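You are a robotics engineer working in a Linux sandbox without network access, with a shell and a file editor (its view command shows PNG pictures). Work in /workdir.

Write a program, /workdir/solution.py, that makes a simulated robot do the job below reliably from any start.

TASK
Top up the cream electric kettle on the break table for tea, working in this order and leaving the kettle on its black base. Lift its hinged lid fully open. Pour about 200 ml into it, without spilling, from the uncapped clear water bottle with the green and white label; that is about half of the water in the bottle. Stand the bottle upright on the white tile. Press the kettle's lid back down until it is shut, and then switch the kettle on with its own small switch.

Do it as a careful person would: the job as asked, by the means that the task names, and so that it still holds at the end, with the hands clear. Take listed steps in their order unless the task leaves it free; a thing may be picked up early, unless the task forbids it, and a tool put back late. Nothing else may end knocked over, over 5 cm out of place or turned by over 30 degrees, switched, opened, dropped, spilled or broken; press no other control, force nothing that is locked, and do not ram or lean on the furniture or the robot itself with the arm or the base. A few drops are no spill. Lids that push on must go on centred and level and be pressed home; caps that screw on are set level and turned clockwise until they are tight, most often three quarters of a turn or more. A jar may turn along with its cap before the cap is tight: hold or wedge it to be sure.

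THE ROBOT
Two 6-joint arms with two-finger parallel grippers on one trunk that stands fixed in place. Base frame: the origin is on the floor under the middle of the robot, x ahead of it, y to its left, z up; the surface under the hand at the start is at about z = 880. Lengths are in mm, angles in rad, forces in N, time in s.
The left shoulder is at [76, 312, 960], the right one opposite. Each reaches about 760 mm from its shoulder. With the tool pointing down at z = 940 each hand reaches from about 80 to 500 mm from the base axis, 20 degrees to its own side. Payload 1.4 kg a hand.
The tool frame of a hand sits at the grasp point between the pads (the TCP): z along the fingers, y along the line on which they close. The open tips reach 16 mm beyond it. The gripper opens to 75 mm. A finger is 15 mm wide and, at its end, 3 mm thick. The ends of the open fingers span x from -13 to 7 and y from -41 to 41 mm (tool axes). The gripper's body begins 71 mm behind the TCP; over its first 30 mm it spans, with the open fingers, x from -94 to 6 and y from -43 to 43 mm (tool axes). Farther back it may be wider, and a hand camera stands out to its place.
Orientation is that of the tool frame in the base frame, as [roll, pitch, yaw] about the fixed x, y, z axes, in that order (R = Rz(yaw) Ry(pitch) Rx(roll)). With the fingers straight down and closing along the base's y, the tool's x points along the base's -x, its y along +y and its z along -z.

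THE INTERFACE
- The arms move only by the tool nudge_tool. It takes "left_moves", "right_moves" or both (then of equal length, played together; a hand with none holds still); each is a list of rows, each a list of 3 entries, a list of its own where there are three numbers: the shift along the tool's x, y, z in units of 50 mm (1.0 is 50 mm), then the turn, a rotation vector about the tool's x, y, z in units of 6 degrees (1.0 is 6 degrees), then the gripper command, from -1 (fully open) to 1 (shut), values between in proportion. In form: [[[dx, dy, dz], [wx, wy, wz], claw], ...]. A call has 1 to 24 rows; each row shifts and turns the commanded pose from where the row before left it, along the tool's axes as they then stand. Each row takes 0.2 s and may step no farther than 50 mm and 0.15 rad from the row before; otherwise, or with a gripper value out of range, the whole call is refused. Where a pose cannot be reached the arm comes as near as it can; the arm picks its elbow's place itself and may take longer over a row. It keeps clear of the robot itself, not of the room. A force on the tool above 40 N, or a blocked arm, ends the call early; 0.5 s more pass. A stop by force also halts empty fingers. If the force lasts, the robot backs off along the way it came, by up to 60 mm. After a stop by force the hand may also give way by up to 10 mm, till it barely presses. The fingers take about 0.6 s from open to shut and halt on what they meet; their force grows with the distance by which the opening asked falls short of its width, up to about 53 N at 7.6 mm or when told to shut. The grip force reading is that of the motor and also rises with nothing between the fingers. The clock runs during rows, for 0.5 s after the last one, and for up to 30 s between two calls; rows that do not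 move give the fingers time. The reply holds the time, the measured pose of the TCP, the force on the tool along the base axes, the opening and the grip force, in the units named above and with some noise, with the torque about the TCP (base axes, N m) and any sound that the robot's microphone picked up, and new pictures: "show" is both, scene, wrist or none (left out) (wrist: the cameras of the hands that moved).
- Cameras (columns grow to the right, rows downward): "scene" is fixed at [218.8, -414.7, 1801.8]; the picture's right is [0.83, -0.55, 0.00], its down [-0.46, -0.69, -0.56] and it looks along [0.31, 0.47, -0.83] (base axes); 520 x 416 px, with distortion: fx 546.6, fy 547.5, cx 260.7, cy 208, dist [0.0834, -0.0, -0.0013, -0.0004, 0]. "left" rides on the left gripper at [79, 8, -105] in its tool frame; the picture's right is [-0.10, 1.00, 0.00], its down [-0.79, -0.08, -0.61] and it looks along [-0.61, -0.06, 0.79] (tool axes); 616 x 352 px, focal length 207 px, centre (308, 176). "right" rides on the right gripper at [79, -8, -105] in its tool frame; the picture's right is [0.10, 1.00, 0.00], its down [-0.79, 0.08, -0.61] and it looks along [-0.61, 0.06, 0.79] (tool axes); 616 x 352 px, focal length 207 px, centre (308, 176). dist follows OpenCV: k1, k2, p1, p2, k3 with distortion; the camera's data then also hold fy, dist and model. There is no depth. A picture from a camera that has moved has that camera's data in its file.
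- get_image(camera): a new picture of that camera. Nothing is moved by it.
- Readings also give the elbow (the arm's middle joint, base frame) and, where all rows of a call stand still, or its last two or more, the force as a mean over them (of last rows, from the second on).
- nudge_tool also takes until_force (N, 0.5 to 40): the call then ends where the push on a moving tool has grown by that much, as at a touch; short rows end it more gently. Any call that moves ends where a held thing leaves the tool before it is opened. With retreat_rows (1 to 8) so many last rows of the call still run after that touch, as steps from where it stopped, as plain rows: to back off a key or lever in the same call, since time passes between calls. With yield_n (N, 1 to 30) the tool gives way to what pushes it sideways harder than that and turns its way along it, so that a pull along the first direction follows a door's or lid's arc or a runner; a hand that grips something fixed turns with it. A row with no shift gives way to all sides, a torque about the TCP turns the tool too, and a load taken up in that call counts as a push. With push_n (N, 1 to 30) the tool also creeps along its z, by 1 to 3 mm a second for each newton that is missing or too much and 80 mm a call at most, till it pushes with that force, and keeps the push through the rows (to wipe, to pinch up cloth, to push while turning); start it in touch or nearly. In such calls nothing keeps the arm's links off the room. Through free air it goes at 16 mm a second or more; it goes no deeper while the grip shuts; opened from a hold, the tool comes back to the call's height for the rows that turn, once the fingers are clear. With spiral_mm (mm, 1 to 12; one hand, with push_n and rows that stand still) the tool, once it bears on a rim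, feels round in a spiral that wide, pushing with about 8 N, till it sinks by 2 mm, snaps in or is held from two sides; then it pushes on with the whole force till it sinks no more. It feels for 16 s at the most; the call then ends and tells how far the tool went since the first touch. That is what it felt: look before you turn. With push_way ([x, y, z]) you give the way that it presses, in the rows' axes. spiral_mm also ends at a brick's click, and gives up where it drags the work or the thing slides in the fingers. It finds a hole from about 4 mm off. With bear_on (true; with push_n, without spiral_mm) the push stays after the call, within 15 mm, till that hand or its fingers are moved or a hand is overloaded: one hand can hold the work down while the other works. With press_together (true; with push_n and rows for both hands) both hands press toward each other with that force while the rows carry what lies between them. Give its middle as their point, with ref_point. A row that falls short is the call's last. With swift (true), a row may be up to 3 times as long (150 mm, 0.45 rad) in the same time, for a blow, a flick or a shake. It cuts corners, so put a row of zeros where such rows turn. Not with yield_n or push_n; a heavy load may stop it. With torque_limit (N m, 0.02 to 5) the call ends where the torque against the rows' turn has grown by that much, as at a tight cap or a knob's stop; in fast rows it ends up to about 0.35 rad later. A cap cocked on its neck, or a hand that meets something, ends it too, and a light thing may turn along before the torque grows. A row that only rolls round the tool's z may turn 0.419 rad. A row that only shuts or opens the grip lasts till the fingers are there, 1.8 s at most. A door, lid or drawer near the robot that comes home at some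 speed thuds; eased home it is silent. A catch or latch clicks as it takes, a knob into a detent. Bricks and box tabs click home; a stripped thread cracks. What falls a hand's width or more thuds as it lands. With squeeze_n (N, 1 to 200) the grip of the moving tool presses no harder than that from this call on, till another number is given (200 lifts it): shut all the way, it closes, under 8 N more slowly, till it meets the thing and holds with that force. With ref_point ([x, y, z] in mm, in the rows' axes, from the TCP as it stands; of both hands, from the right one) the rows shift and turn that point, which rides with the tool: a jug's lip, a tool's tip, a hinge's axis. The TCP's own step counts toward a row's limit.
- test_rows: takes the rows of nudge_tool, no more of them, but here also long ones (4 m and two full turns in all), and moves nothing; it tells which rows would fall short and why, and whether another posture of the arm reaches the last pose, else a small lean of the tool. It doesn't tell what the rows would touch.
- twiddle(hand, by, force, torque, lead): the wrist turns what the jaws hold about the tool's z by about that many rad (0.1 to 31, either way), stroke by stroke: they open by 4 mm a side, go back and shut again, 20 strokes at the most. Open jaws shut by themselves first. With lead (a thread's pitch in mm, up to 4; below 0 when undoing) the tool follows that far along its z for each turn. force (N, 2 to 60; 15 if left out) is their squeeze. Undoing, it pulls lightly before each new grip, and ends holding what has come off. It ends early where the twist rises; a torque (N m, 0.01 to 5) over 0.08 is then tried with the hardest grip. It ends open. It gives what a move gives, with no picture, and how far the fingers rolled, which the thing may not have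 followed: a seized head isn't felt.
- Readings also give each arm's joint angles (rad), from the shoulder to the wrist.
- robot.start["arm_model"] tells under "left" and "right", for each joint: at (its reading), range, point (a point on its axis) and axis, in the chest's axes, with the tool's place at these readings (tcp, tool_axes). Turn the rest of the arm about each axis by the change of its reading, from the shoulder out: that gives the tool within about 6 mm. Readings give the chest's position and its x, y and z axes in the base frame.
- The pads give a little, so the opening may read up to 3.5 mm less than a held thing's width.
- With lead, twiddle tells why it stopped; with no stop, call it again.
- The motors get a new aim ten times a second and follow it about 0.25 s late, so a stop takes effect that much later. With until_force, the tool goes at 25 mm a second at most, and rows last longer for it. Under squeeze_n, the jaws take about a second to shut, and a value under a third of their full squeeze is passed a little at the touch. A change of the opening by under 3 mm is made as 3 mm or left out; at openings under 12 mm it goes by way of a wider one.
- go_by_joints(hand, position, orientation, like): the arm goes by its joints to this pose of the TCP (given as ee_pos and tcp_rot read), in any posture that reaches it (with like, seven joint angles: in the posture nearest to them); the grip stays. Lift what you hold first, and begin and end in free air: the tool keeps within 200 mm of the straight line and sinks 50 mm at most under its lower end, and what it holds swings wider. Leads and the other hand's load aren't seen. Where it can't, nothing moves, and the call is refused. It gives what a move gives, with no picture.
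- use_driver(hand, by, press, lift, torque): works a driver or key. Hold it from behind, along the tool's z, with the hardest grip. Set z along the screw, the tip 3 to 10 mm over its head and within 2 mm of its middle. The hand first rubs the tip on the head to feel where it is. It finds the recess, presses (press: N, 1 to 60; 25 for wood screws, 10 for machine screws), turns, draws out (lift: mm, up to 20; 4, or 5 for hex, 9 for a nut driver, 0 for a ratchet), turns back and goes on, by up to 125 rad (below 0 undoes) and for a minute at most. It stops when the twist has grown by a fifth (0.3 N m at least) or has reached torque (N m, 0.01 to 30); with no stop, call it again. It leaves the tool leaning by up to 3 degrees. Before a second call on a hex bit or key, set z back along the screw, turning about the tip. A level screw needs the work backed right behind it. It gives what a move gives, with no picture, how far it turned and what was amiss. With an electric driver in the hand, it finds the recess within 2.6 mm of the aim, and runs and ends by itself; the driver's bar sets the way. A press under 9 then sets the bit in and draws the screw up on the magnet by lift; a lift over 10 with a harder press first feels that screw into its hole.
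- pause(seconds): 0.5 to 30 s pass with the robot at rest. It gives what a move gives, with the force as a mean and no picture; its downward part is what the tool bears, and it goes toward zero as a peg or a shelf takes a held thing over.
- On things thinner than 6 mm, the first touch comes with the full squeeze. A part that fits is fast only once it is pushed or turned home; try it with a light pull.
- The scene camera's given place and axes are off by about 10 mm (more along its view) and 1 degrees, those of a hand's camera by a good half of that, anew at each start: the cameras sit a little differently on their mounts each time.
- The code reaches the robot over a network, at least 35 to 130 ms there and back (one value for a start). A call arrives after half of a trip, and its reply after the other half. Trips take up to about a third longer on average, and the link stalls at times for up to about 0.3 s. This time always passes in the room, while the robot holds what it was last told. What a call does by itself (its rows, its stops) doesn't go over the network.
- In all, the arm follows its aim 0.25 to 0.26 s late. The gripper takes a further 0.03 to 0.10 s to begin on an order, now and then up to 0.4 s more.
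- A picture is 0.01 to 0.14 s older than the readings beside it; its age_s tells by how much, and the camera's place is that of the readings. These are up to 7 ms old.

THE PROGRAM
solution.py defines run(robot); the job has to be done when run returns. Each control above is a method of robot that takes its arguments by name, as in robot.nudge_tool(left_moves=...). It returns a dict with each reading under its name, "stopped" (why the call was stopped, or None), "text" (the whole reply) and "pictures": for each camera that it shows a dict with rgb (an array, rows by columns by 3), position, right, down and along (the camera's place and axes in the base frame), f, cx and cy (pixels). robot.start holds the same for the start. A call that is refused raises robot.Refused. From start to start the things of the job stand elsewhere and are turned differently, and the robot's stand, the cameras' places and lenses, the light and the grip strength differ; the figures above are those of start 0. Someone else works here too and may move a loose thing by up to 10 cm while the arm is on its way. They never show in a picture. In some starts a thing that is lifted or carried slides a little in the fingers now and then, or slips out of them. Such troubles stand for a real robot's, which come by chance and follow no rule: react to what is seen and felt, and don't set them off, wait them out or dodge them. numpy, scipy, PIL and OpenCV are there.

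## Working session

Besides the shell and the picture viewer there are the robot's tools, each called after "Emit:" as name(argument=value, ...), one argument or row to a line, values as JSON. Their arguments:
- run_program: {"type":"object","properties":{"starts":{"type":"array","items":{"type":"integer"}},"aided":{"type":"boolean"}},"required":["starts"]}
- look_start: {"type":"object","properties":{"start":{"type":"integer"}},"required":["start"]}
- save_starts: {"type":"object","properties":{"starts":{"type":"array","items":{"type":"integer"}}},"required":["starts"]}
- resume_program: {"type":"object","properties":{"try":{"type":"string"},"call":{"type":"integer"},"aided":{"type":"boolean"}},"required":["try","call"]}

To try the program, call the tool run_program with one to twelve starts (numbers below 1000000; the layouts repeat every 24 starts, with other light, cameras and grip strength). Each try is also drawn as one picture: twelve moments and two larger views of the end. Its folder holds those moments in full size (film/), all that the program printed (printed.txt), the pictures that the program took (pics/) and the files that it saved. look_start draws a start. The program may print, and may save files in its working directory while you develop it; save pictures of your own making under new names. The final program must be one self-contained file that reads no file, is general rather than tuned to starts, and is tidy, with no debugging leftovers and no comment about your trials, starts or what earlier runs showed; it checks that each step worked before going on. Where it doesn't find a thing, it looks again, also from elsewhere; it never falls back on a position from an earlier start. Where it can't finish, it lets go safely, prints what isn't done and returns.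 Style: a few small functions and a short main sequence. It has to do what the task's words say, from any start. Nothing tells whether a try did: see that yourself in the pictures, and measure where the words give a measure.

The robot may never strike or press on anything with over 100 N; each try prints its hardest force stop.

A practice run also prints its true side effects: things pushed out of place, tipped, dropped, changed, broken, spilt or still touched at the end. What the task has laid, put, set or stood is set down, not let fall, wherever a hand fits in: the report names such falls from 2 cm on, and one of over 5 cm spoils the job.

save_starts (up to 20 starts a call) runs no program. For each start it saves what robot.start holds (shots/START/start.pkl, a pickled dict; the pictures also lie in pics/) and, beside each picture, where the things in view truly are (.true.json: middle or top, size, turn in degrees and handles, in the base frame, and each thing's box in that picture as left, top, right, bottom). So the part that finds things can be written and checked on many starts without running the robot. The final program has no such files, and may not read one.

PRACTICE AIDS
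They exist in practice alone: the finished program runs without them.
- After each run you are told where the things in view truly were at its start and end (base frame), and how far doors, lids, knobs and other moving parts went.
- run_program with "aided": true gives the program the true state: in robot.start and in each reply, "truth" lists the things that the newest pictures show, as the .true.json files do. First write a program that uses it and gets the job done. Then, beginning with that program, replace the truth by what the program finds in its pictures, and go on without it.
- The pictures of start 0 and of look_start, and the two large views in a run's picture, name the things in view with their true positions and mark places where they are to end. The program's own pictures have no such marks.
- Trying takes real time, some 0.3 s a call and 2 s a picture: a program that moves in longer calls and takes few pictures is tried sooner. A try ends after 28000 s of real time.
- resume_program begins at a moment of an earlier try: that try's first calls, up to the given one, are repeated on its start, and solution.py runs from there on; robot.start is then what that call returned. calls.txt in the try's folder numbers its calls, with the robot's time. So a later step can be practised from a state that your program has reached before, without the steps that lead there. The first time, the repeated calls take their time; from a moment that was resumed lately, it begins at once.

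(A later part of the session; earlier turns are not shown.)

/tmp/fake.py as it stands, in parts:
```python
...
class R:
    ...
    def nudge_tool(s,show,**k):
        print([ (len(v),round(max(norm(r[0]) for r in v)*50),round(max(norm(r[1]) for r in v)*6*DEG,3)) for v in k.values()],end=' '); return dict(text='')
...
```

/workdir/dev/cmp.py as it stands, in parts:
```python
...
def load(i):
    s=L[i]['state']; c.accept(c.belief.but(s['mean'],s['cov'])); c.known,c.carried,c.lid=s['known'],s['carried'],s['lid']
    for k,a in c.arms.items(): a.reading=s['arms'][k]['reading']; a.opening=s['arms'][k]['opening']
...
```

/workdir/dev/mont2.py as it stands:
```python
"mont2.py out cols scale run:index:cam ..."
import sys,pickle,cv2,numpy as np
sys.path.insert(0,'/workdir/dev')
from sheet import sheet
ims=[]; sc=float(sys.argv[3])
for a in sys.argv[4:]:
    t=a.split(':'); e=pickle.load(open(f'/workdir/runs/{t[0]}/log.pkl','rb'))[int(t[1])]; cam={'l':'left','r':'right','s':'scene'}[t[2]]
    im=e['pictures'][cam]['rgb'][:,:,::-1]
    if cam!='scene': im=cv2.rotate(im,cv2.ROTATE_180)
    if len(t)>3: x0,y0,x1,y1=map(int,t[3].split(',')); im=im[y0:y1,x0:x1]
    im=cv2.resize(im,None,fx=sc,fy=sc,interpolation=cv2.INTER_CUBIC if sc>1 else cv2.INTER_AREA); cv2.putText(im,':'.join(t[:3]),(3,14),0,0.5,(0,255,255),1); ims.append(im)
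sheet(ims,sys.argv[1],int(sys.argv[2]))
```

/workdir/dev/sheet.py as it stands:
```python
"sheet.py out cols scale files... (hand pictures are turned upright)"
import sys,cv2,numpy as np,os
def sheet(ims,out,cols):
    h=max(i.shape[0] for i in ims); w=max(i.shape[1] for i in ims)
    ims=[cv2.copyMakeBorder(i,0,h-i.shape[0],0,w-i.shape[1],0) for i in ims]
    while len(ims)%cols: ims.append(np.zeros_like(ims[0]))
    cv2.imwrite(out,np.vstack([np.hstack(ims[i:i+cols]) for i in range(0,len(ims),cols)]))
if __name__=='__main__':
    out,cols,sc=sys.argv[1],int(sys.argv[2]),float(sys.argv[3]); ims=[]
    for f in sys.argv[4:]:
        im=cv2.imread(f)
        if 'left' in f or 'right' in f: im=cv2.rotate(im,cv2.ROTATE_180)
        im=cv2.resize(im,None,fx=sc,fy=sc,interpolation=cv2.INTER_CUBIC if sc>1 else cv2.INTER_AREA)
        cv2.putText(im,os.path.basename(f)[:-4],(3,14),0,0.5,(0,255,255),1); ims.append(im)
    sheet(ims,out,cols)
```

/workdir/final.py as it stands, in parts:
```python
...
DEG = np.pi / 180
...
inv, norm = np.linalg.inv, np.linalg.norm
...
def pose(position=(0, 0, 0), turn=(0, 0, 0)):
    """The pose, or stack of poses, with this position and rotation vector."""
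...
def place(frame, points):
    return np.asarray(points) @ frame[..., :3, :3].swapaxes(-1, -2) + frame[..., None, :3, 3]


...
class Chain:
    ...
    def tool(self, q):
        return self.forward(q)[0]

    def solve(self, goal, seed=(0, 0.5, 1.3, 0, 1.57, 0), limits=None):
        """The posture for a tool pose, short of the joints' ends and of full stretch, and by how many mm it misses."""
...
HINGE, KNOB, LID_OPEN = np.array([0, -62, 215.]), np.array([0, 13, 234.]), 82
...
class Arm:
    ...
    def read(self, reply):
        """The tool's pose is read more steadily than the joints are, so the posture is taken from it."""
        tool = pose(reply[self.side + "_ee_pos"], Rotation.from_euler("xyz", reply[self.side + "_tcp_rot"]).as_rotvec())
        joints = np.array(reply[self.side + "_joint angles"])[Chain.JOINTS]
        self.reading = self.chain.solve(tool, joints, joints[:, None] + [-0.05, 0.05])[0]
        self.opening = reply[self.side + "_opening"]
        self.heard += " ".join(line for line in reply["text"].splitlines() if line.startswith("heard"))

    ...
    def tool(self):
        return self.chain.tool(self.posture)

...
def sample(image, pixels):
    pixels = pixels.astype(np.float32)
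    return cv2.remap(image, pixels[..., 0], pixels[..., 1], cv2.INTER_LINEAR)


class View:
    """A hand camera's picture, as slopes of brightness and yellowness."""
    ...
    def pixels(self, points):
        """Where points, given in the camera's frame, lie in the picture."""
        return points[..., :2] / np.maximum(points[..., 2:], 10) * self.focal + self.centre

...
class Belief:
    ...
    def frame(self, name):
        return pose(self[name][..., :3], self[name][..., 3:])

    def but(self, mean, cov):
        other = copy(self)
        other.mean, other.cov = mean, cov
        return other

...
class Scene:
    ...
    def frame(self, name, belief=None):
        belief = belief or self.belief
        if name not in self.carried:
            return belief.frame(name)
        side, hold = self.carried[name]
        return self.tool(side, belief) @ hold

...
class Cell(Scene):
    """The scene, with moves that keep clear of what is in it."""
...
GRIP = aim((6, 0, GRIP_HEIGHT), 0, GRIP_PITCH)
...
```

```bash
cd /workdir; tail -1 runs/015_start12/dbg.txt; tail -1 runs/015_start3/dbg.txt; sed -n 47,51p runs/015_start12/calls.txt | cut -c1-160; cat > solution.py <<'E'
import numpy as np
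def run(robot):
    t=[robot.start['t']]
    def go(tag,rows,**k):
        r=robot.nudge_tool(right_moves=rows,**k); print(tag,len(rows),'dt %.1f'%(r['t']-t[0]),r['right_ee_pos'],r['right_opening'],(r['stopped'] or '')[:50]); t[0]=r['t']
    g=1-40/37.5; S=[[0,0,0],[0,0,0],g]
    for n in (1,2,4,7,12,7): go('still',[S]*n)
    go('sq',[S]*7,squeeze_n=200)
    go('open',[[[0,0,0],[0,0,0],-0.3]]*7)
    go('shut',[S]*7)
    for k in range(4):
        go('back',[[[0,0,-0.1],[0,0,0],g]]*4+[S]*2); go('still',[S]*7)
E
```

```text
end real 174 errors {'left': array([ 1.4, -1.3, -1. ,  4.2,  0.2, -3.1]), 'right': array([-2.3,  1.5,  0. ,  9. , -2.5, -0.9])}
end real 255 errors {'left': array([ 0.1,  0.2, -0.7,  3.2, -0.6,  0.5]), 'right': array([ 0.2,  1.2, -0.6,  4.1,  2.4,  1.1])}
47 88.8 s nudge_tool
48 90.8 s nudge_tool
49 93.6 s nudge_tool
50 94.4 s go_by_joints
51 95.7 s nudge_tool
```

Emit:
resume_program(
  try="015_start12",
  call=49,
)

```text
start 12: the program ran to its end; ended at 130 s after 17 calls; force stops 0; side effects: none; picture: runs/016_start12/film.png
truly, at the start (base frame, mm): kettle lid middle [721.0, -155.0, 1095.0], turned to -0.0 degrees (shut 0.0, open 82.0); water bottle middle [582.0, 1.0, 986.0], turned -70.0 degrees; kettle middle [720.0, -183.0, 994.0], turned -90.0 degrees; white wall tile middle [512.0, -184.0, 884.0], turned -173.0 degrees; kettle switch middle [623.0, -208.0, 918.0], turned to 0.0 degrees (shut 0.0, open 14.0); enamel mug middle [440.0, 320.0, 920.0], turned -120.0 degrees; enamel mug middle [440.0, 180.0, 920.0], turned -180.0 degrees; teaspoon middle [450.0, 470.0, 887.0], turned -170.0 degrees; kettle base middle [720.0, -152.0, 891.0], turned -90.0 degrees; microwave door middle [328.0, -544.0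, 1021.0], turned to 0.0 degrees (shut 0.0, open 100.0); microwave cord middle [785.0, -380.0, 909.0]; dish towel middle [613.0, 397.0, 881.0], its own corners [[543.0, 501.0, 881.0], [537.0, 304.0, 881.0], [675.0, 296.0, 881.0], [682.0, 493.0, 881.0]], 100% lying open; paper cup middle [620.0, 100.0, 936.0], turned -180.0 degrees; microwave plug middle [878.0, -330.0, 1050.0], turned -90.0 degrees; ham sandwich middle [600.0, 530.0, 898.0]; kettle cord middle [849.0, -94.0, 919.0]
truly, at the end (base frame, mm): kettle lid middle [720.0, -206.0, 1152.0], turned to 82.0 degrees (shut 0.0, open 82.0); water bottle middle [582.0, 1.0, 986.0], turned -70.0 degrees; kettle middle [720.0, -184.0, 994.0], turned -90.0 degrees; white wall tile middle [512.0, -184.0, 884.0], turned -173.0 degrees; kettle switch middle [623.0, -208.0, 918.0], turned to 0.0 degrees (shut 0.0, open 14.0); microwave plug middle [878.0, -330.0, 1050.0], turned -90.0 degrees; kettle base middle [720.0, -152.0, 891.0], turned -90.0 degrees; kettle plug middle [878.0, -60.0, 1050.0], turned -90.0 degrees; enamel mug middle [440.0, 180.0, 920.0], turned -180.0 degrees; microwave cord middle [785.0, -380.0, 909.0]; kettle cord middle [849.0, -94.0, 919.0]; enamel mug middle [440.0, 320.0, 920.0], turned -120.0 degrees; paper cup middle [620.0, 100.0, 936.0], turned -180.0 degrees; teaspoon middle [450.0, 470.0, 887.0], turned -170.0 degrees
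truly, parts that move: kettle lid turns from 0 (shut) to 82 (open) degrees: -0 at the start, -0 to 82 on the way, 82 at the end; kettle switch turns from 0 (shut) to 14 (open) degrees: 0 at the start, 0 to 0 on the way, 0 at the end; microwave door turns from 0 (shut) to 100 (open) degrees: 0 at the start, 0 to 0 on the way, 0 at the end; radio tuning knob turns from 0 (shut) to 270 (open) degrees: 0 at the start, 0 to 0 on the way, 0 at the end
still 1 dt 1.3 [693.5, -221.1, 1229.1] 39.7 stopped in row 1 (right hand): the arm was blocked
still 2 dt 1.5 [693.4, -221.0, 1229.2] 39.7 stopped in row 2 (right hand): the arm was blocked
still 4 dt 2.0 [693.4, -220.7, 1229.2] 39.7 stopped in row 4 (right hand): the arm was blocked
still 7 dt 2.5 [693.4, -220.6, 1229.2] 39.7 stopped in row 7 (right hand): the arm was blocked
still 12 dt 3.5 [693.4, -220.5, 1229.2] 39.7 stopped in row 12 (right hand): the arm was blocke
still 7 dt 2.6 [693.4, -220.5, 1229.3] 39.7 stopped in row 7 (right hand): the arm was blocked
sq 7 dt 2.5 [693.4, -220.5, 1229.3] 39.7 stopped in row 7 (right hand): the arm was blocked
open 7 dt 2.7 [693.4, -220.6, 1229.3] 48.6 stopped in row 7 (right hand): the arm was blocked
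shut 7 dt 2.8 [693.4, -220.6, 1229.3] 39.7 stopped in row 7 (right hand): the arm was blocked
back 6 dt 1.8 [677.6, -220.4, 1225.0] 39.7 
still 7 dt 2.0 [677.5, -220.4, 1225.0] 39.7 
back 6 dt 1.9 [658.6, -220.8, 1222.5] 39.7 
still 7 dt 2.0 [658.5, -220.8, 1222.5] 39.7 
back 6 dt 1.8 [637.7, -221.4, 1224.2] 39.7 
still 7 dt 2.0 [637.7, -221.3, 1224.2] 39.7 
back 6 dt 1.9 [616.7, -220.9, 1226.4] 39.7 
still 7 dt 2.0 [616.6, -220.8, 1226.4] 39.7
```

```bash
cd /workdir; export OMP_NUM_THREADS=1; python3 - <<'E' > /tmp/vals.txt
import pickle,numpy as np
L=pickle.load(open('/workdir/runs/015_start12/log.pkl','rb'))
exec(open('/workdir/final.py').read()); R=type('R',(),{})(); R.start=L[0]; a=Cell(R).arms['right']
T=a.chain.tool(L[86]['state']['arms']['right']['command'])
for m in L[86]['kw']['right_moves']: T=T@pose(np.array(m[0])*50,np.array(m[1])*6*DEG)
q0=L[86]['state']['arms']['right']['command']; q1=a.chain.solve(T,q0)[0]
out=[]
for f in (0.4,0.7,1.0,1.15):
    q=q0+(q1-q0)*f; T=a.chain.tool(q); out.append(dict(hand='right',position=T[:3,3].round(2).tolist(),orientation=Rotation.from_matrix(T[:3,:3]).as_euler('xyz').round(5).tolist(),like=np.insert(q,2,0).round(4).tolist()))
print('G =',out)
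E
{ cat /tmp/vals.txt; cat <<'E'
import numpy as np
def run(robot):
    t=[robot.start['t']]
    def say(tag,r):
        print(tag,'dt %.1f'%(r['t']-t[0]),r['right_ee_pos'],[x['centre'] for x in r.get('truth',[]) if x['name']=='water bottle'],(r['stopped'] or '')[:60]); t[0]=r['t']; return r['stopped']
    def up():
        for g in G[1:3]: say('  jump',robot.go_by_joints(**g))
    S=[[0,0,0],[0,0,0],1]; M=[[0,0,-0.1],[0,0,0],1]; F=[[0,0,0.1],[0,0,0],1]
    robot.get_image(camera='right')
    up(); say('jump',robot.go_by_joints(**G[3])); say('pause',robot.pause(seconds=2)); say('jump',robot.go_by_joints(**G[2]))
    for tag,rows,k in (('until',[S]*2,dict(until_force=40)),('swift',[S]*2,dict(swift=True)),('torque',[S]*2,dict(torque_limit=5)),('yield',[S]*2,dict(yield_n=30)),('yieldmove',[M,M,F,F],dict(yield_n=30)),('untilmove',[M,M,F,F],dict(until_force=40)),('move',[M,M,F,F],{}),('still',[S]*2,{})):
        try:
            if say(tag,robot.nudge_tool(right_moves=rows,**k)): up()
        except robot.Refused as e: print(tag,'refused',str(e)[:100])
E
} > solution.py
```

```text
(no output)
```

Emit:
resume_program(
  try="015_start12",
  call=85,
  aided=true,
)

```text
start 12: the program ran to its end; ended at 171 s after 28 calls; force stops 0; side effects: water is still touched; picture: runs/017_start12/film.png
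truly, at the start (base frame, mm): kettle lid middle [721.0, -155.0, 1095.0], turned to -0.0 degrees (shut 0.0, open 82.0); water bottle middle [582.0, 1.0, 986.0], turned -70.0 degrees; kettle middle [720.0, -183.0, 994.0], turned -90.0 degrees; white wall tile middle [512.0, -184.0, 884.0], turned -173.0 degrees; kettle switch middle [623.0, -208.0, 918.0], turned to 0.0 degrees (shut 0.0, open 14.0); enamel mug middle [440.0, 320.0, 920.0], turned -120.0 degrees; enamel mug middle [440.0, 180.0, 920.0], turned -180.0 degrees; teaspoon middle [450.0, 470.0, 887.0], turned -170.0 degrees; kettle base middle [720.0, -152.0, 891.0], turned -90.0 degrees; microwave door middle [328.0, -544.0, 1021.0], turned to 0.0 degrees (shut 0.0, open 100.0); microwave cord middle [785.0, -380.0, 909.0]; dish towel middle [613.0, 397.0, 881.0], its own corners [[543.0, 501.0, 881.0], [537.0, 304.0, 881.0], [675.0, 296.0, 881.0], [682.0, 493.0, 881.0]], 100% lying open; paper cup middle [620.0, 100.0, 936.0], turned -180.0 degrees; microwave plug middle [878.0, -330.0, 1050.0], turned -90.0 degrees; ham sandwich middle [600.0, 530.0, 898.0]; kettle cord middle [849.0, -94.0, 919.0]
truly, at the end (base frame, mm): kettle lid middle [720.0, -206.0, 1152.0], turned to 82.0 degrees (shut 0.0, open 82.0); water bottle middle [585.0, 0.0, 1006.0], turned -71.0 degrees; kettle middle [720.0, -184.0, 994.0], turned -90.0 degrees; white wall tile middle [512.0, -184.0, 884.0], turned -173.0 degrees; kettle switch middle [623.0, -208.0, 918.0], turned to 0.0 degrees (shut 0.0, open 14.0); paper cup middle [620.0, 100.0, 936.0], turned -180.0 degrees; enamel mug middle [440.0, 180.0, 920.0], turned -180.0 degrees; kettle base middle [720.0, -152.0, 891.0], turned -90.0 degrees; lid middle [780.0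, 120.0, 886.0], turned -180.0 degrees; kettle plug middle [878.0, -60.0, 1050.0], turned -90.0 degrees; kettle cord middle [849.0, -94.0, 919.0]; radio tuning knob middle [741.0, 301.0, 936.0], turned to 0.0 degrees (shut 0.0, open 270.0); enamel mug middle [440.0, 320.0, 920.0], turned -120.0 degrees; radio volume knob middle [741.0, 348.0, 936.0], turned to 0.0 degrees (shut 0.0, open 270.0); dish towel middle [613.0, 397.0, 881.0], its own corners [[543.0, 501.0, 881.0], [537.0, 304.0, 881.0], [675.0, 296.0, 881.0], [682.0, 493.0, 881.0]], 100% lying open; radio middle [792.0, 400.0, 976.0], turned -90.0 degrees
truly, parts that move: kettle lid turns from 0 (shut) to 82 (open) degrees: -0 at the start, -0 to 82 on the way, 82 at the end; kettle switch turns from 0 (shut) to 14 (open) degrees: 0 at the start, 0 to 0 on the way, 0 at the end; microwave door turns from 0 (shut) to 100 (open) degrees: 0 at the start, 0 to 0 on the way, 0 at the end; radio tuning knob turns from 0 (shut) to 270 (open) degrees: 0 at the start, 0 to 0 on the way, 0 at the end; radio volume knob turns from 0 (shut) to 270 (open) degrees: 0 at the start, 0 to 0 on the way, 0 at the end
  jump dt 1.1 [564.9, 23.7, 1041.3] [[583.0, 0.0, 988.0]] 
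  jump dt 0.8 [565.9, 23.8, 1065.0] [[585.0, 1.0, 1010.0]] 
jump dt 0.8 [565.5, 24.1, 1073.9] [[585.0, 1.0, 1020.0]] 
pause dt 2.6 [565.4, 24.2, 1074.7] [[585.0, 2.0, 1020.0]] 
jump dt 0.9 [565.8, 24.6, 1074.4] [[586.0, 2.0, 1020.0]] 
until dt 1.5 [563.6, 22.5, 1048.1] [[580.0, -1.0, 998.0]] stopped in row 2 (right hand): the arm was blocked; the comm
  jump dt 0.9 [565.7, 23.9, 1056.6] [[585.0, 1.0, 1004.0]] 
  jump dt 0.8 [565.3, 23.9, 1058.6] [[584.0, 0.0, 1004.0]] 
swift dt 1.6 [563.7, 21.6, 1037.8] [[579.0, -2.0, 988.0]] stopped in row 2 (right hand): the arm was blocked; the comm
  jump dt 0.8 [567.9, 22.8, 1052.2] [[585.0, 0.0, 999.0]] 
  jump dt 0.9 [566.2, 23.9, 1060.2] [[585.0, 1.0, 1006.0]] 
torque dt 1.5 [564.5, 21.4, 1037.7] [[580.0, -2.0, 988.0]] stopped in row 2 (right hand): the arm was blocked; the comm
  jump dt 0.9 [566.9, 23.5, 1048.9] [[585.0, 0.0, 996.0]] 
  jump dt 0.8 [566.9, 24.1, 1059.1] [[586.0, 1.0, 1004.0]] 
yield dt 1.6 [565.3, 21.5, 1038.0] [[581.0, -2.0, 988.0]] stopped in row 2 (right hand): the arm was blocked; the comm
  jump dt 0.8 [566.7, 24.0, 1048.4] [[585.0, 0.0, 995.0]] 
  jump dt 0.9 [565.5, 24.1, 1060.0] [[584.0, 1.0, 1006.0]] 
yieldmove dt 1.4 [562.2, 23.9, 1077.7] [[582.0, 1.0, 1025.0]] 
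untilmove dt 2.0 [560.4, 21.1, 1054.1] [[577.0, -2.0, 1004.0]] stopped in row 4 (right hand): the arm was blocked; the comm
  jump dt 0.8 [563.9, 23.0, 1062.2] [[583.0, 0.0, 1010.0]] 
  jump dt 0.9 [564.6, 22.9, 1069.2] [[584.0, 0.0, 1015.0]] 
move dt 1.9 [560.6, 21.1, 1051.8] [[577.0, -2.0, 1002.0]] stopped in row 4 (right hand): the arm was blocked; the comm
  jump dt 0.9 [563.8, 22.8, 1060.6] [[583.0, 0.0, 1009.0]] 
  jump dt 0.8 [564.8, 23.0, 1066.4] [[584.0, 0.0, 1013.0]] 
still dt 1.6 [562.7, 20.8, 1042.9] [[578.0, -3.0, 993.0]] stopped in row 2 (right hand): the arm was blocked; the comm
  jump dt 0.8 [566.1, 22.1, 1055.8] [[584.0, 0.0, 1003.0]] 
  jump dt 0.9 [565.7, 23.3, 1060.3] [[585.0, 0.0, 1006.0]]
```

```bash
cd /workdir; for s in 0 2 3 4 5 6 10; do echo -n "$s: "; grep track_bottle runs/015_start$s/dbg.txt | sed 's/.*track_bottle//; s/slid//; s/  */ /g' | sed -n '2p;3p;6p;9p' | tr '\n' '|'; echo; done; python3 dev/mont2.py v/a.png 4 1.5 015_start3:70:r:180,90,440,352 015_start3:72:r:180,90,440,352 015_start3:97:r:180,90,440,352 015_start3:100:r:180,90,440,352 015_start5:68:r:180,90,440,352 015_start10:68:r:180,90,440,352 015_start12:85:r:180,90,440,352 015_start2:68:r:180,90,440,352
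```

```text
0:  0.95 [ 0.2 -0. 0.3] [-0.2 -0.3 -0.1]| 0.92 [-0. 0.1 -0.3] [-0.1 0.3 0.7]| 0.92 [-1.9 -0.1 -1.9] [-1. -0.3 3.1]| 0.95 [-1.9 -0.2 -1.6] [-0.8 -0.8 1.3]|
2:  0.98 [-0. -0. -0.] [-0.1 0.1 0.1]| 0.93 [-0. 0. -0.2] [-0.1 0.4 0.9]| 0.93 [-0. 0.1 -0.2] [0.1 0.5 0.7]| 0.97 [0.6 0.2 0.4] [0.1 0.1 0.7]|
3:  0.82 [-4. 0.1 -4.6] [ 0.4 5.7 -1.4]| 0.83 [-6. 0.1 -7. ] [-0.1 8.7 -6. ]|
4:  0.99 [ 0. -0. 0.2] [-0. -0.4 -0.3]| 0.93 [-0. 0.1 -0.1] [0.1 0.3 0.7]| 0.93 [0.2 0.1 0.1] [0. 0.1 0.2]| 0.97 [-0.1 0. 0.4] [-0.3 -0.6 -2.9]|
5:  0.81 [-1.1 0.1 0.1] [ 0. -0.4 2.9]| 0.74 [-0.9 0.2 0.3] [ 0.4 -0.6 3.2]| 0.74 [-1.2 0.4 0.9] [ 0.5 -1.4 4.1]| 0.83 [-1. 0.7 -1.3] [-0.7 1.9 4.3]|
6:  0.98 [-0.3 0. 0.2] [-0. -0.5 0.7]| 0.93 [-1. 0.2 -1. ] [0.4 1.2 2.8]| 0.93 [-1.1 0.3 -1.1] [0.5 1.3 3.2]| 0.97 [-0.4 0.4 0.2] [-0. -0.3 2.3]|
10:  0.90 [-0.1 0.1 0.1] [0.1 0. 3.9]| 0.83 [0.2 0.2 0.3] [ 0.3 -0.1 1.1]| 0.83 [0.3 0.5 0.3] [ 0.4 -0.2 2.2]| 0.89 [1.5 0.8 1.6] [ 0.2 -1.6 4.4]|
```

View /workdir/v/a.png

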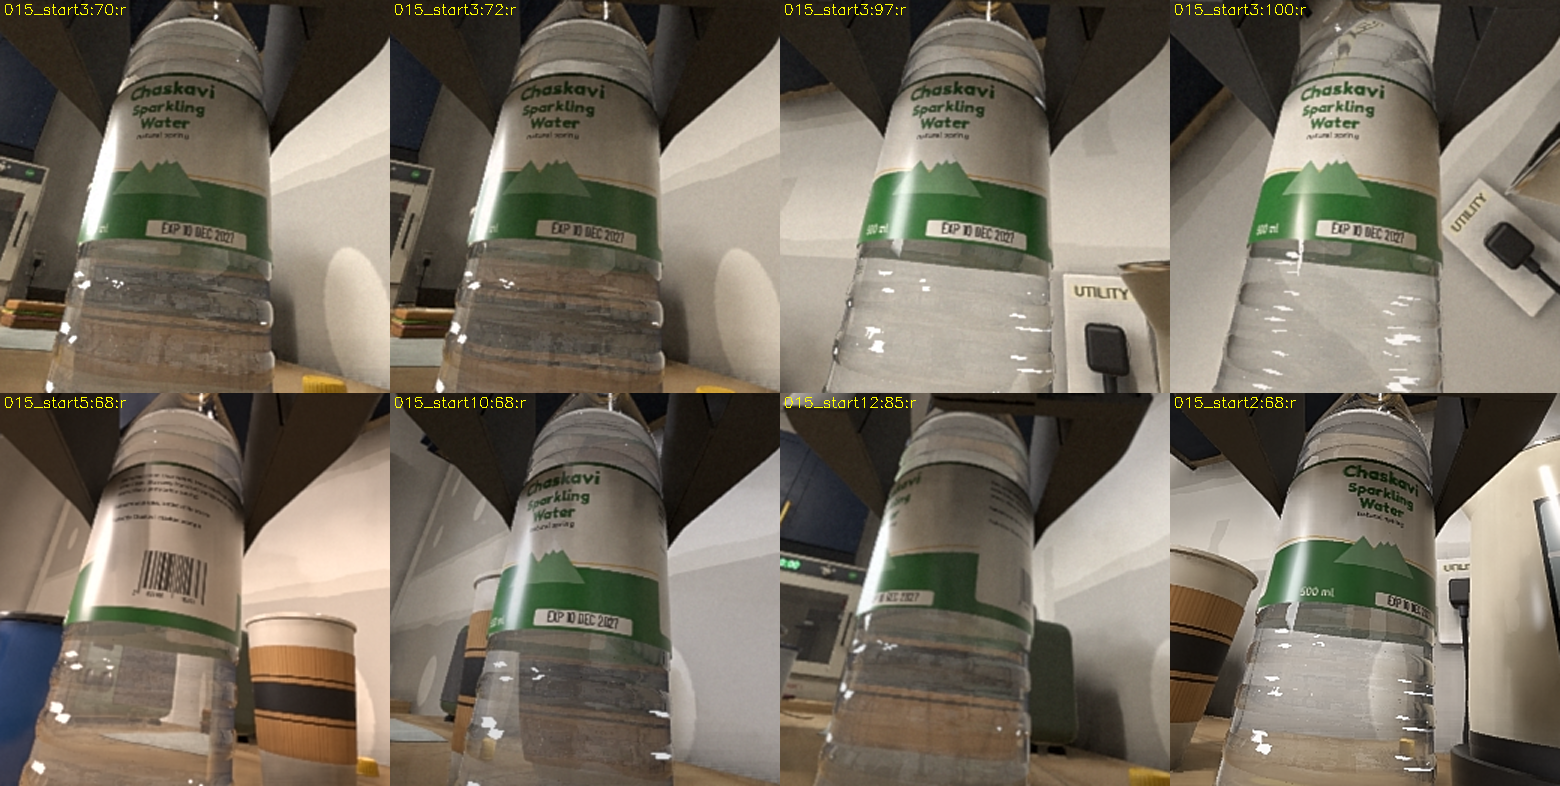

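```bash
cd /workdir; export OMP_NUM_THREADS=1 OPENBLAS_NUM_THREADS=1; cat > /tmp/trk.py <<'E'
import pickle,sys,glob,time
exec(open('/workdir/final.py').read()); np.set_printoptions(precision=1,suppress=True,linewidth=220)
LAB=np.array([[(-32*np.cos(a),32*np.sin(a),z) for z in np.arange(58,118,1.5)] for a in np.linspace(-0.9,0.9,19)])
def feat(rgb,kind,blur):
    s=cv2.GaussianBlur(rgb.astype(np.float32),(0,0),blur)+15
    return {'red':np.log(s[...,0]),'green':np.log(s[...,1]/s[...,0]),'mix':np.log(s[...,1]/s[...,0])*2-np.log(s[...,0])}[kind]
def prints(v,eye,f,holds):
    p=sample(f,v.pixels(place(eye@holds,LAB.reshape(-1,3)))).reshape(len(holds),*LAB.shape[:2]); p=np.diff(p,axis=2); p=np.tanh(p/K).reshape(len(holds),-1)
    return p/norm(p,axis=1,keepdims=True)
S=np.array(list(product(range(-6,7,3),np.arange(-20,6,1.),range(-14,15,2))))
G=inv(GRIP); 
def holds(S): return G@pose(np.c_[S[:,0],0*S[:,0],S[:,1]+110],np.outer(S[:,2]*DEG,Y))@pose(-110*Z)
H=holds(S); pen=0.01*((S/[6,8,8])**2).sum(1)
data=[]
for d in sorted(glob.glob('/workdir/runs/01[45]_*')):
    L=pickle.load(open(d+'/log.pkl','rb')); R=type('R',(),{})(); R.start=L[0]; c=Cell(R); P=[]
    for e in L[1:]:
        if e['call']=='get_image' and 'bottle' in e['state']['carried'] and e['kw']['camera']==e['state']['carried']['bottle'][0]:
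            s=e['kw']['camera']; c.belief=c.belief.but(e['state']['mean'],None); P.append((View(s,e['pictures'][s]),inv(c.arms[s].seat@c.belief.frame(s+' camera')),e['pictures'][s]['rgb']))
    if len(P)>2: data.append((d[14:],P[:1]+P[2:5]+P[-1:]))
for kind,blur,K in (('red',1.2,0.2),('green',1.2,0.08),('mix',1.2,0.3),('mix',2,0.3)):
    print(kind,blur,K)
    for n,P in data:
        o=[]
        for ref in (np.zeros((1,3)),np.array([[0,9.,-6]])):
            t=prints(*P[0][:2],feat(P[0][2],kind,blur),holds(ref))[0]; r=[]
            for v,eye,rgb in P[1:]:
                m=prints(v,eye,feat(rgb,kind,blur),H if not ref.any() else holds(S+[0,12,0]))@t; b=(m-pen).argmax(); r.append((m[b],*abs(S[b]+(ref.any())*np.array([0,12,0])-ref[0])))
            r=np.array(r); o.append(f"{r[:,0].min():.2f} {r[:,1:].max(0)}")
        print('  ',n,*o)
E
python3 /tmp/trk.py
```

```text
red 1.2 0.2
   014_start0 0.20 [ 3. 19. 12.] 0.18 [ 6. 13.  4.]
   014_start1 0.70 [0. 0. 0.] 0.68 [0. 3. 4.]
   015_start0 0.68 [3. 3. 8.] 0.68 [3. 1. 2.]
   015_start10 0.80 [0. 0. 0.] 0.83 [0. 0. 0.]
   015_start2 0.81 [0. 0. 0.] 0.77 [0. 3. 4.]
   015_start3 0.77 [0. 0. 0.] 0.82 [0. 0. 0.]
   015_start4 0.73 [0. 0. 0.] 0.65 [0. 0. 0.]
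   015_start5 0.72 [0. 0. 0.] 0.73 [0. 0. 0.]
   015_start6 0.64 [0. 4. 6.] 0.55 [3. 1. 2.]
green 1.2 0.08
   014_start0 0.14 [3. 4. 8.] 0.14 [ 6.  8. 18.]
   014_start1 0.84 [0. 0. 0.] 0.84 [0. 0. 0.]
   015_start0 0.76 [3. 2. 4.] 0.79 [3. 1. 2.]
   015_start10 0.89 [0. 0. 0.] 0.89 [0. 0. 0.]
   015_start2 0.91 [0. 0. 0.] 0.90 [0. 0. 0.]
   015_start3 0.87 [0. 0. 0.] 0.86 [0. 0. 0.]
   015_start4 0.86 [0. 0. 0.] 0.87 [0. 0. 0.]
   015_start5 0.77 [0. 0. 0.] 0.82 [0. 0. 0.]
   015_start6 0.85 [0. 0. 0.] 0.80 [0. 0. 0.]
mix 1.2 0.3
   014_start0 0.17 [ 3. 20. 12.] 0.16 [ 3. 14. 14.]
   014_start1 0.76 [0. 0. 0.] 0.75 [0. 3. 4.]
   015_start0 0.74 [3. 3. 8.] 0.75 [3. 1. 2.]
   015_start10 0.86 [0. 0. 0.] 0.87 [0. 0. 0.]
   015_start2 0.85 [0. 0. 0.] 0.81 [0. 0. 0.]
   015_start3 0.83 [0. 0. 0.] 0.85 [0. 0. 0.]
   015_start4 0.77 [0. 0. 0.] 0.72 [0. 1. 2.]
   015_start5 0.74 [0. 0. 0.] 0.76 [0. 0. 0.]
   015_start6 0.74 [0. 3. 4.] 0.66 [3. 1. 2.]
mix 2 0.3
   014_start0 0.18 [ 6. 20. 12.] 0.15 [ 6. 11.  4.]
   014_start1 0.74 [0. 0. 0.] 0.74 [3. 0. 2.]
   015_start0 0.73 [3. 2. 6.] 0.74 [3. 1. 2.]
   015_start10 0.87 [0. 0. 0.] 0.88 [0. 0. 0.]
   015_start2 0.81 [0. 3. 4.] 0.82 [0. 3. 4.]
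   015_start3 0.80 [0. 0. 0.] 0.84 [0. 0. 0.]
   015_start4 0.77 [0. 0. 0.] 0.77 [3. 1. 2.]
   015_start5 0.73 [0. 0. 0.] 0.76 [0. 0. 0.]
   015_start6 0.78 [3. 1. 2.] 0.70 [3. 2. 2.]
```

```bash
cd /workdir; export OMP_NUM_THREADS=1; cat > dev/lid.py <<'E'
import pickle,sys,glob
exec(open('/workdir/final.py').read()); np.set_printoptions(precision=1,suppress=True,linewidth=220)
for d in sorted(glob.glob(f'/workdir/runs/{sys.argv[1]}*')):
    L=pickle.load(open(d+'/log.pkl','rb')); R=type('R',(),{})(); R.start=L[0]; c=Cell(R); o=[]
    for i,e in enumerate(L[1:-1],1):
        if e['tag']!='swing_lid' or 't' not in e: continue
        s='left' if 'left_moves' in e['kw'] or e['kw'].get('hand')=='left' else 'right'; a=c.arms[s]; st=L[i+1]['state']
        if e[s+'_opening']>30: 
            if o and o[-1]!='|': o.append('|')
            continue
        c.belief=c.belief.but(st['mean'],None); A=st['arms'][s]; T={t['name']:t for t in e.get('truth',[])}
        def ang(q): p=place(inv(c.frame('kettle')),[a.chain.tool(q)[:3,3]])[0]-HINGE; return (np.arctan2(p[2],p[1])-np.arctan2(19,75))/DEG
        o.append(f"{ang(A['command']+A['errors']):.0f}/{ang(A['reading']+A['errors']):.0f}/{T.get('kettle lid',{}).get('now',np.nan):.0f}"+('c' if 'click' in e['text'] else '')+(f"t{T['kettle'].get('tilt')}" if T.get('kettle',{}).get('tilt') else ''))
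    print(d[14:],*o)
E
python3 dev/lid.py '01[45]'
```

```text
014_start0 -4/-0/0 26/26/26 58/55/55 89/84/82 84/83/82 |
014_start1 -5/-1/-0 25/27/27 57/55/55 89/82/82 82/81/82 | 81/81/82 50/53/54 21/25/25 -7/0/-0c -37/-1/-0 -1/1/-0 |
014_start12 -4/0/-0 26/27/25 58/56/53 89/87/82 87/86/82 |
015_start0 -6/-0/-0 25/26/26 57/56/55 89/84/82 84/83/82 | 80/81/82 50/54/55 21/27/27 -7/1/-0c -36/0/-0 0/2/-0 |
015_start10 -3/1/0 27/14/13 58/43/42 89/77/75 77/76/75 | 81/81/82 50/53/54 21/24/25 -7/-1/-0c -32/-2/-0 -2/-1/-0 |
015_start12 -3/-4/0 27/26/29 58/56/58 89/84/82 84/83/82 |
015_start2 -5/-1/0 25/19/19 57/47/47 89/78/76 78/77/77 | 81/82/82 51/54/54 22/27/25 -7/2/-0c -37/1/-0 1/2/-0 |
015_start3 -5/-1/-0 25/21/22 56/49/49 88/81/80 81/80/81 |
015_start4 -3/-0/0 27/26/25 57/55/54 87/83/81 83/83/81 | 81/83/82 51/54/54 22/26/26 -6/1/-0c -33/-1/-0 -1/1/-0 |
015_start5 -4/1/-0 26/24/23 57/52/51 89/82/81 82/82/81 | 81/83/82 51/54/54 21/26/26 -7/1/-0c -33/-0/-0 -0/2/-0 |
015_start6 -3/0/0 26/17/16 56/46/43 86/77/74 77/76/74 | -4/-1/0 26/19/19 57/48/47 88/78/76 78/76/76 | 81/82/82 52/54/54 23/27/27 -4/1/-0c -31/-0/-0 -0/1/-0 |
```

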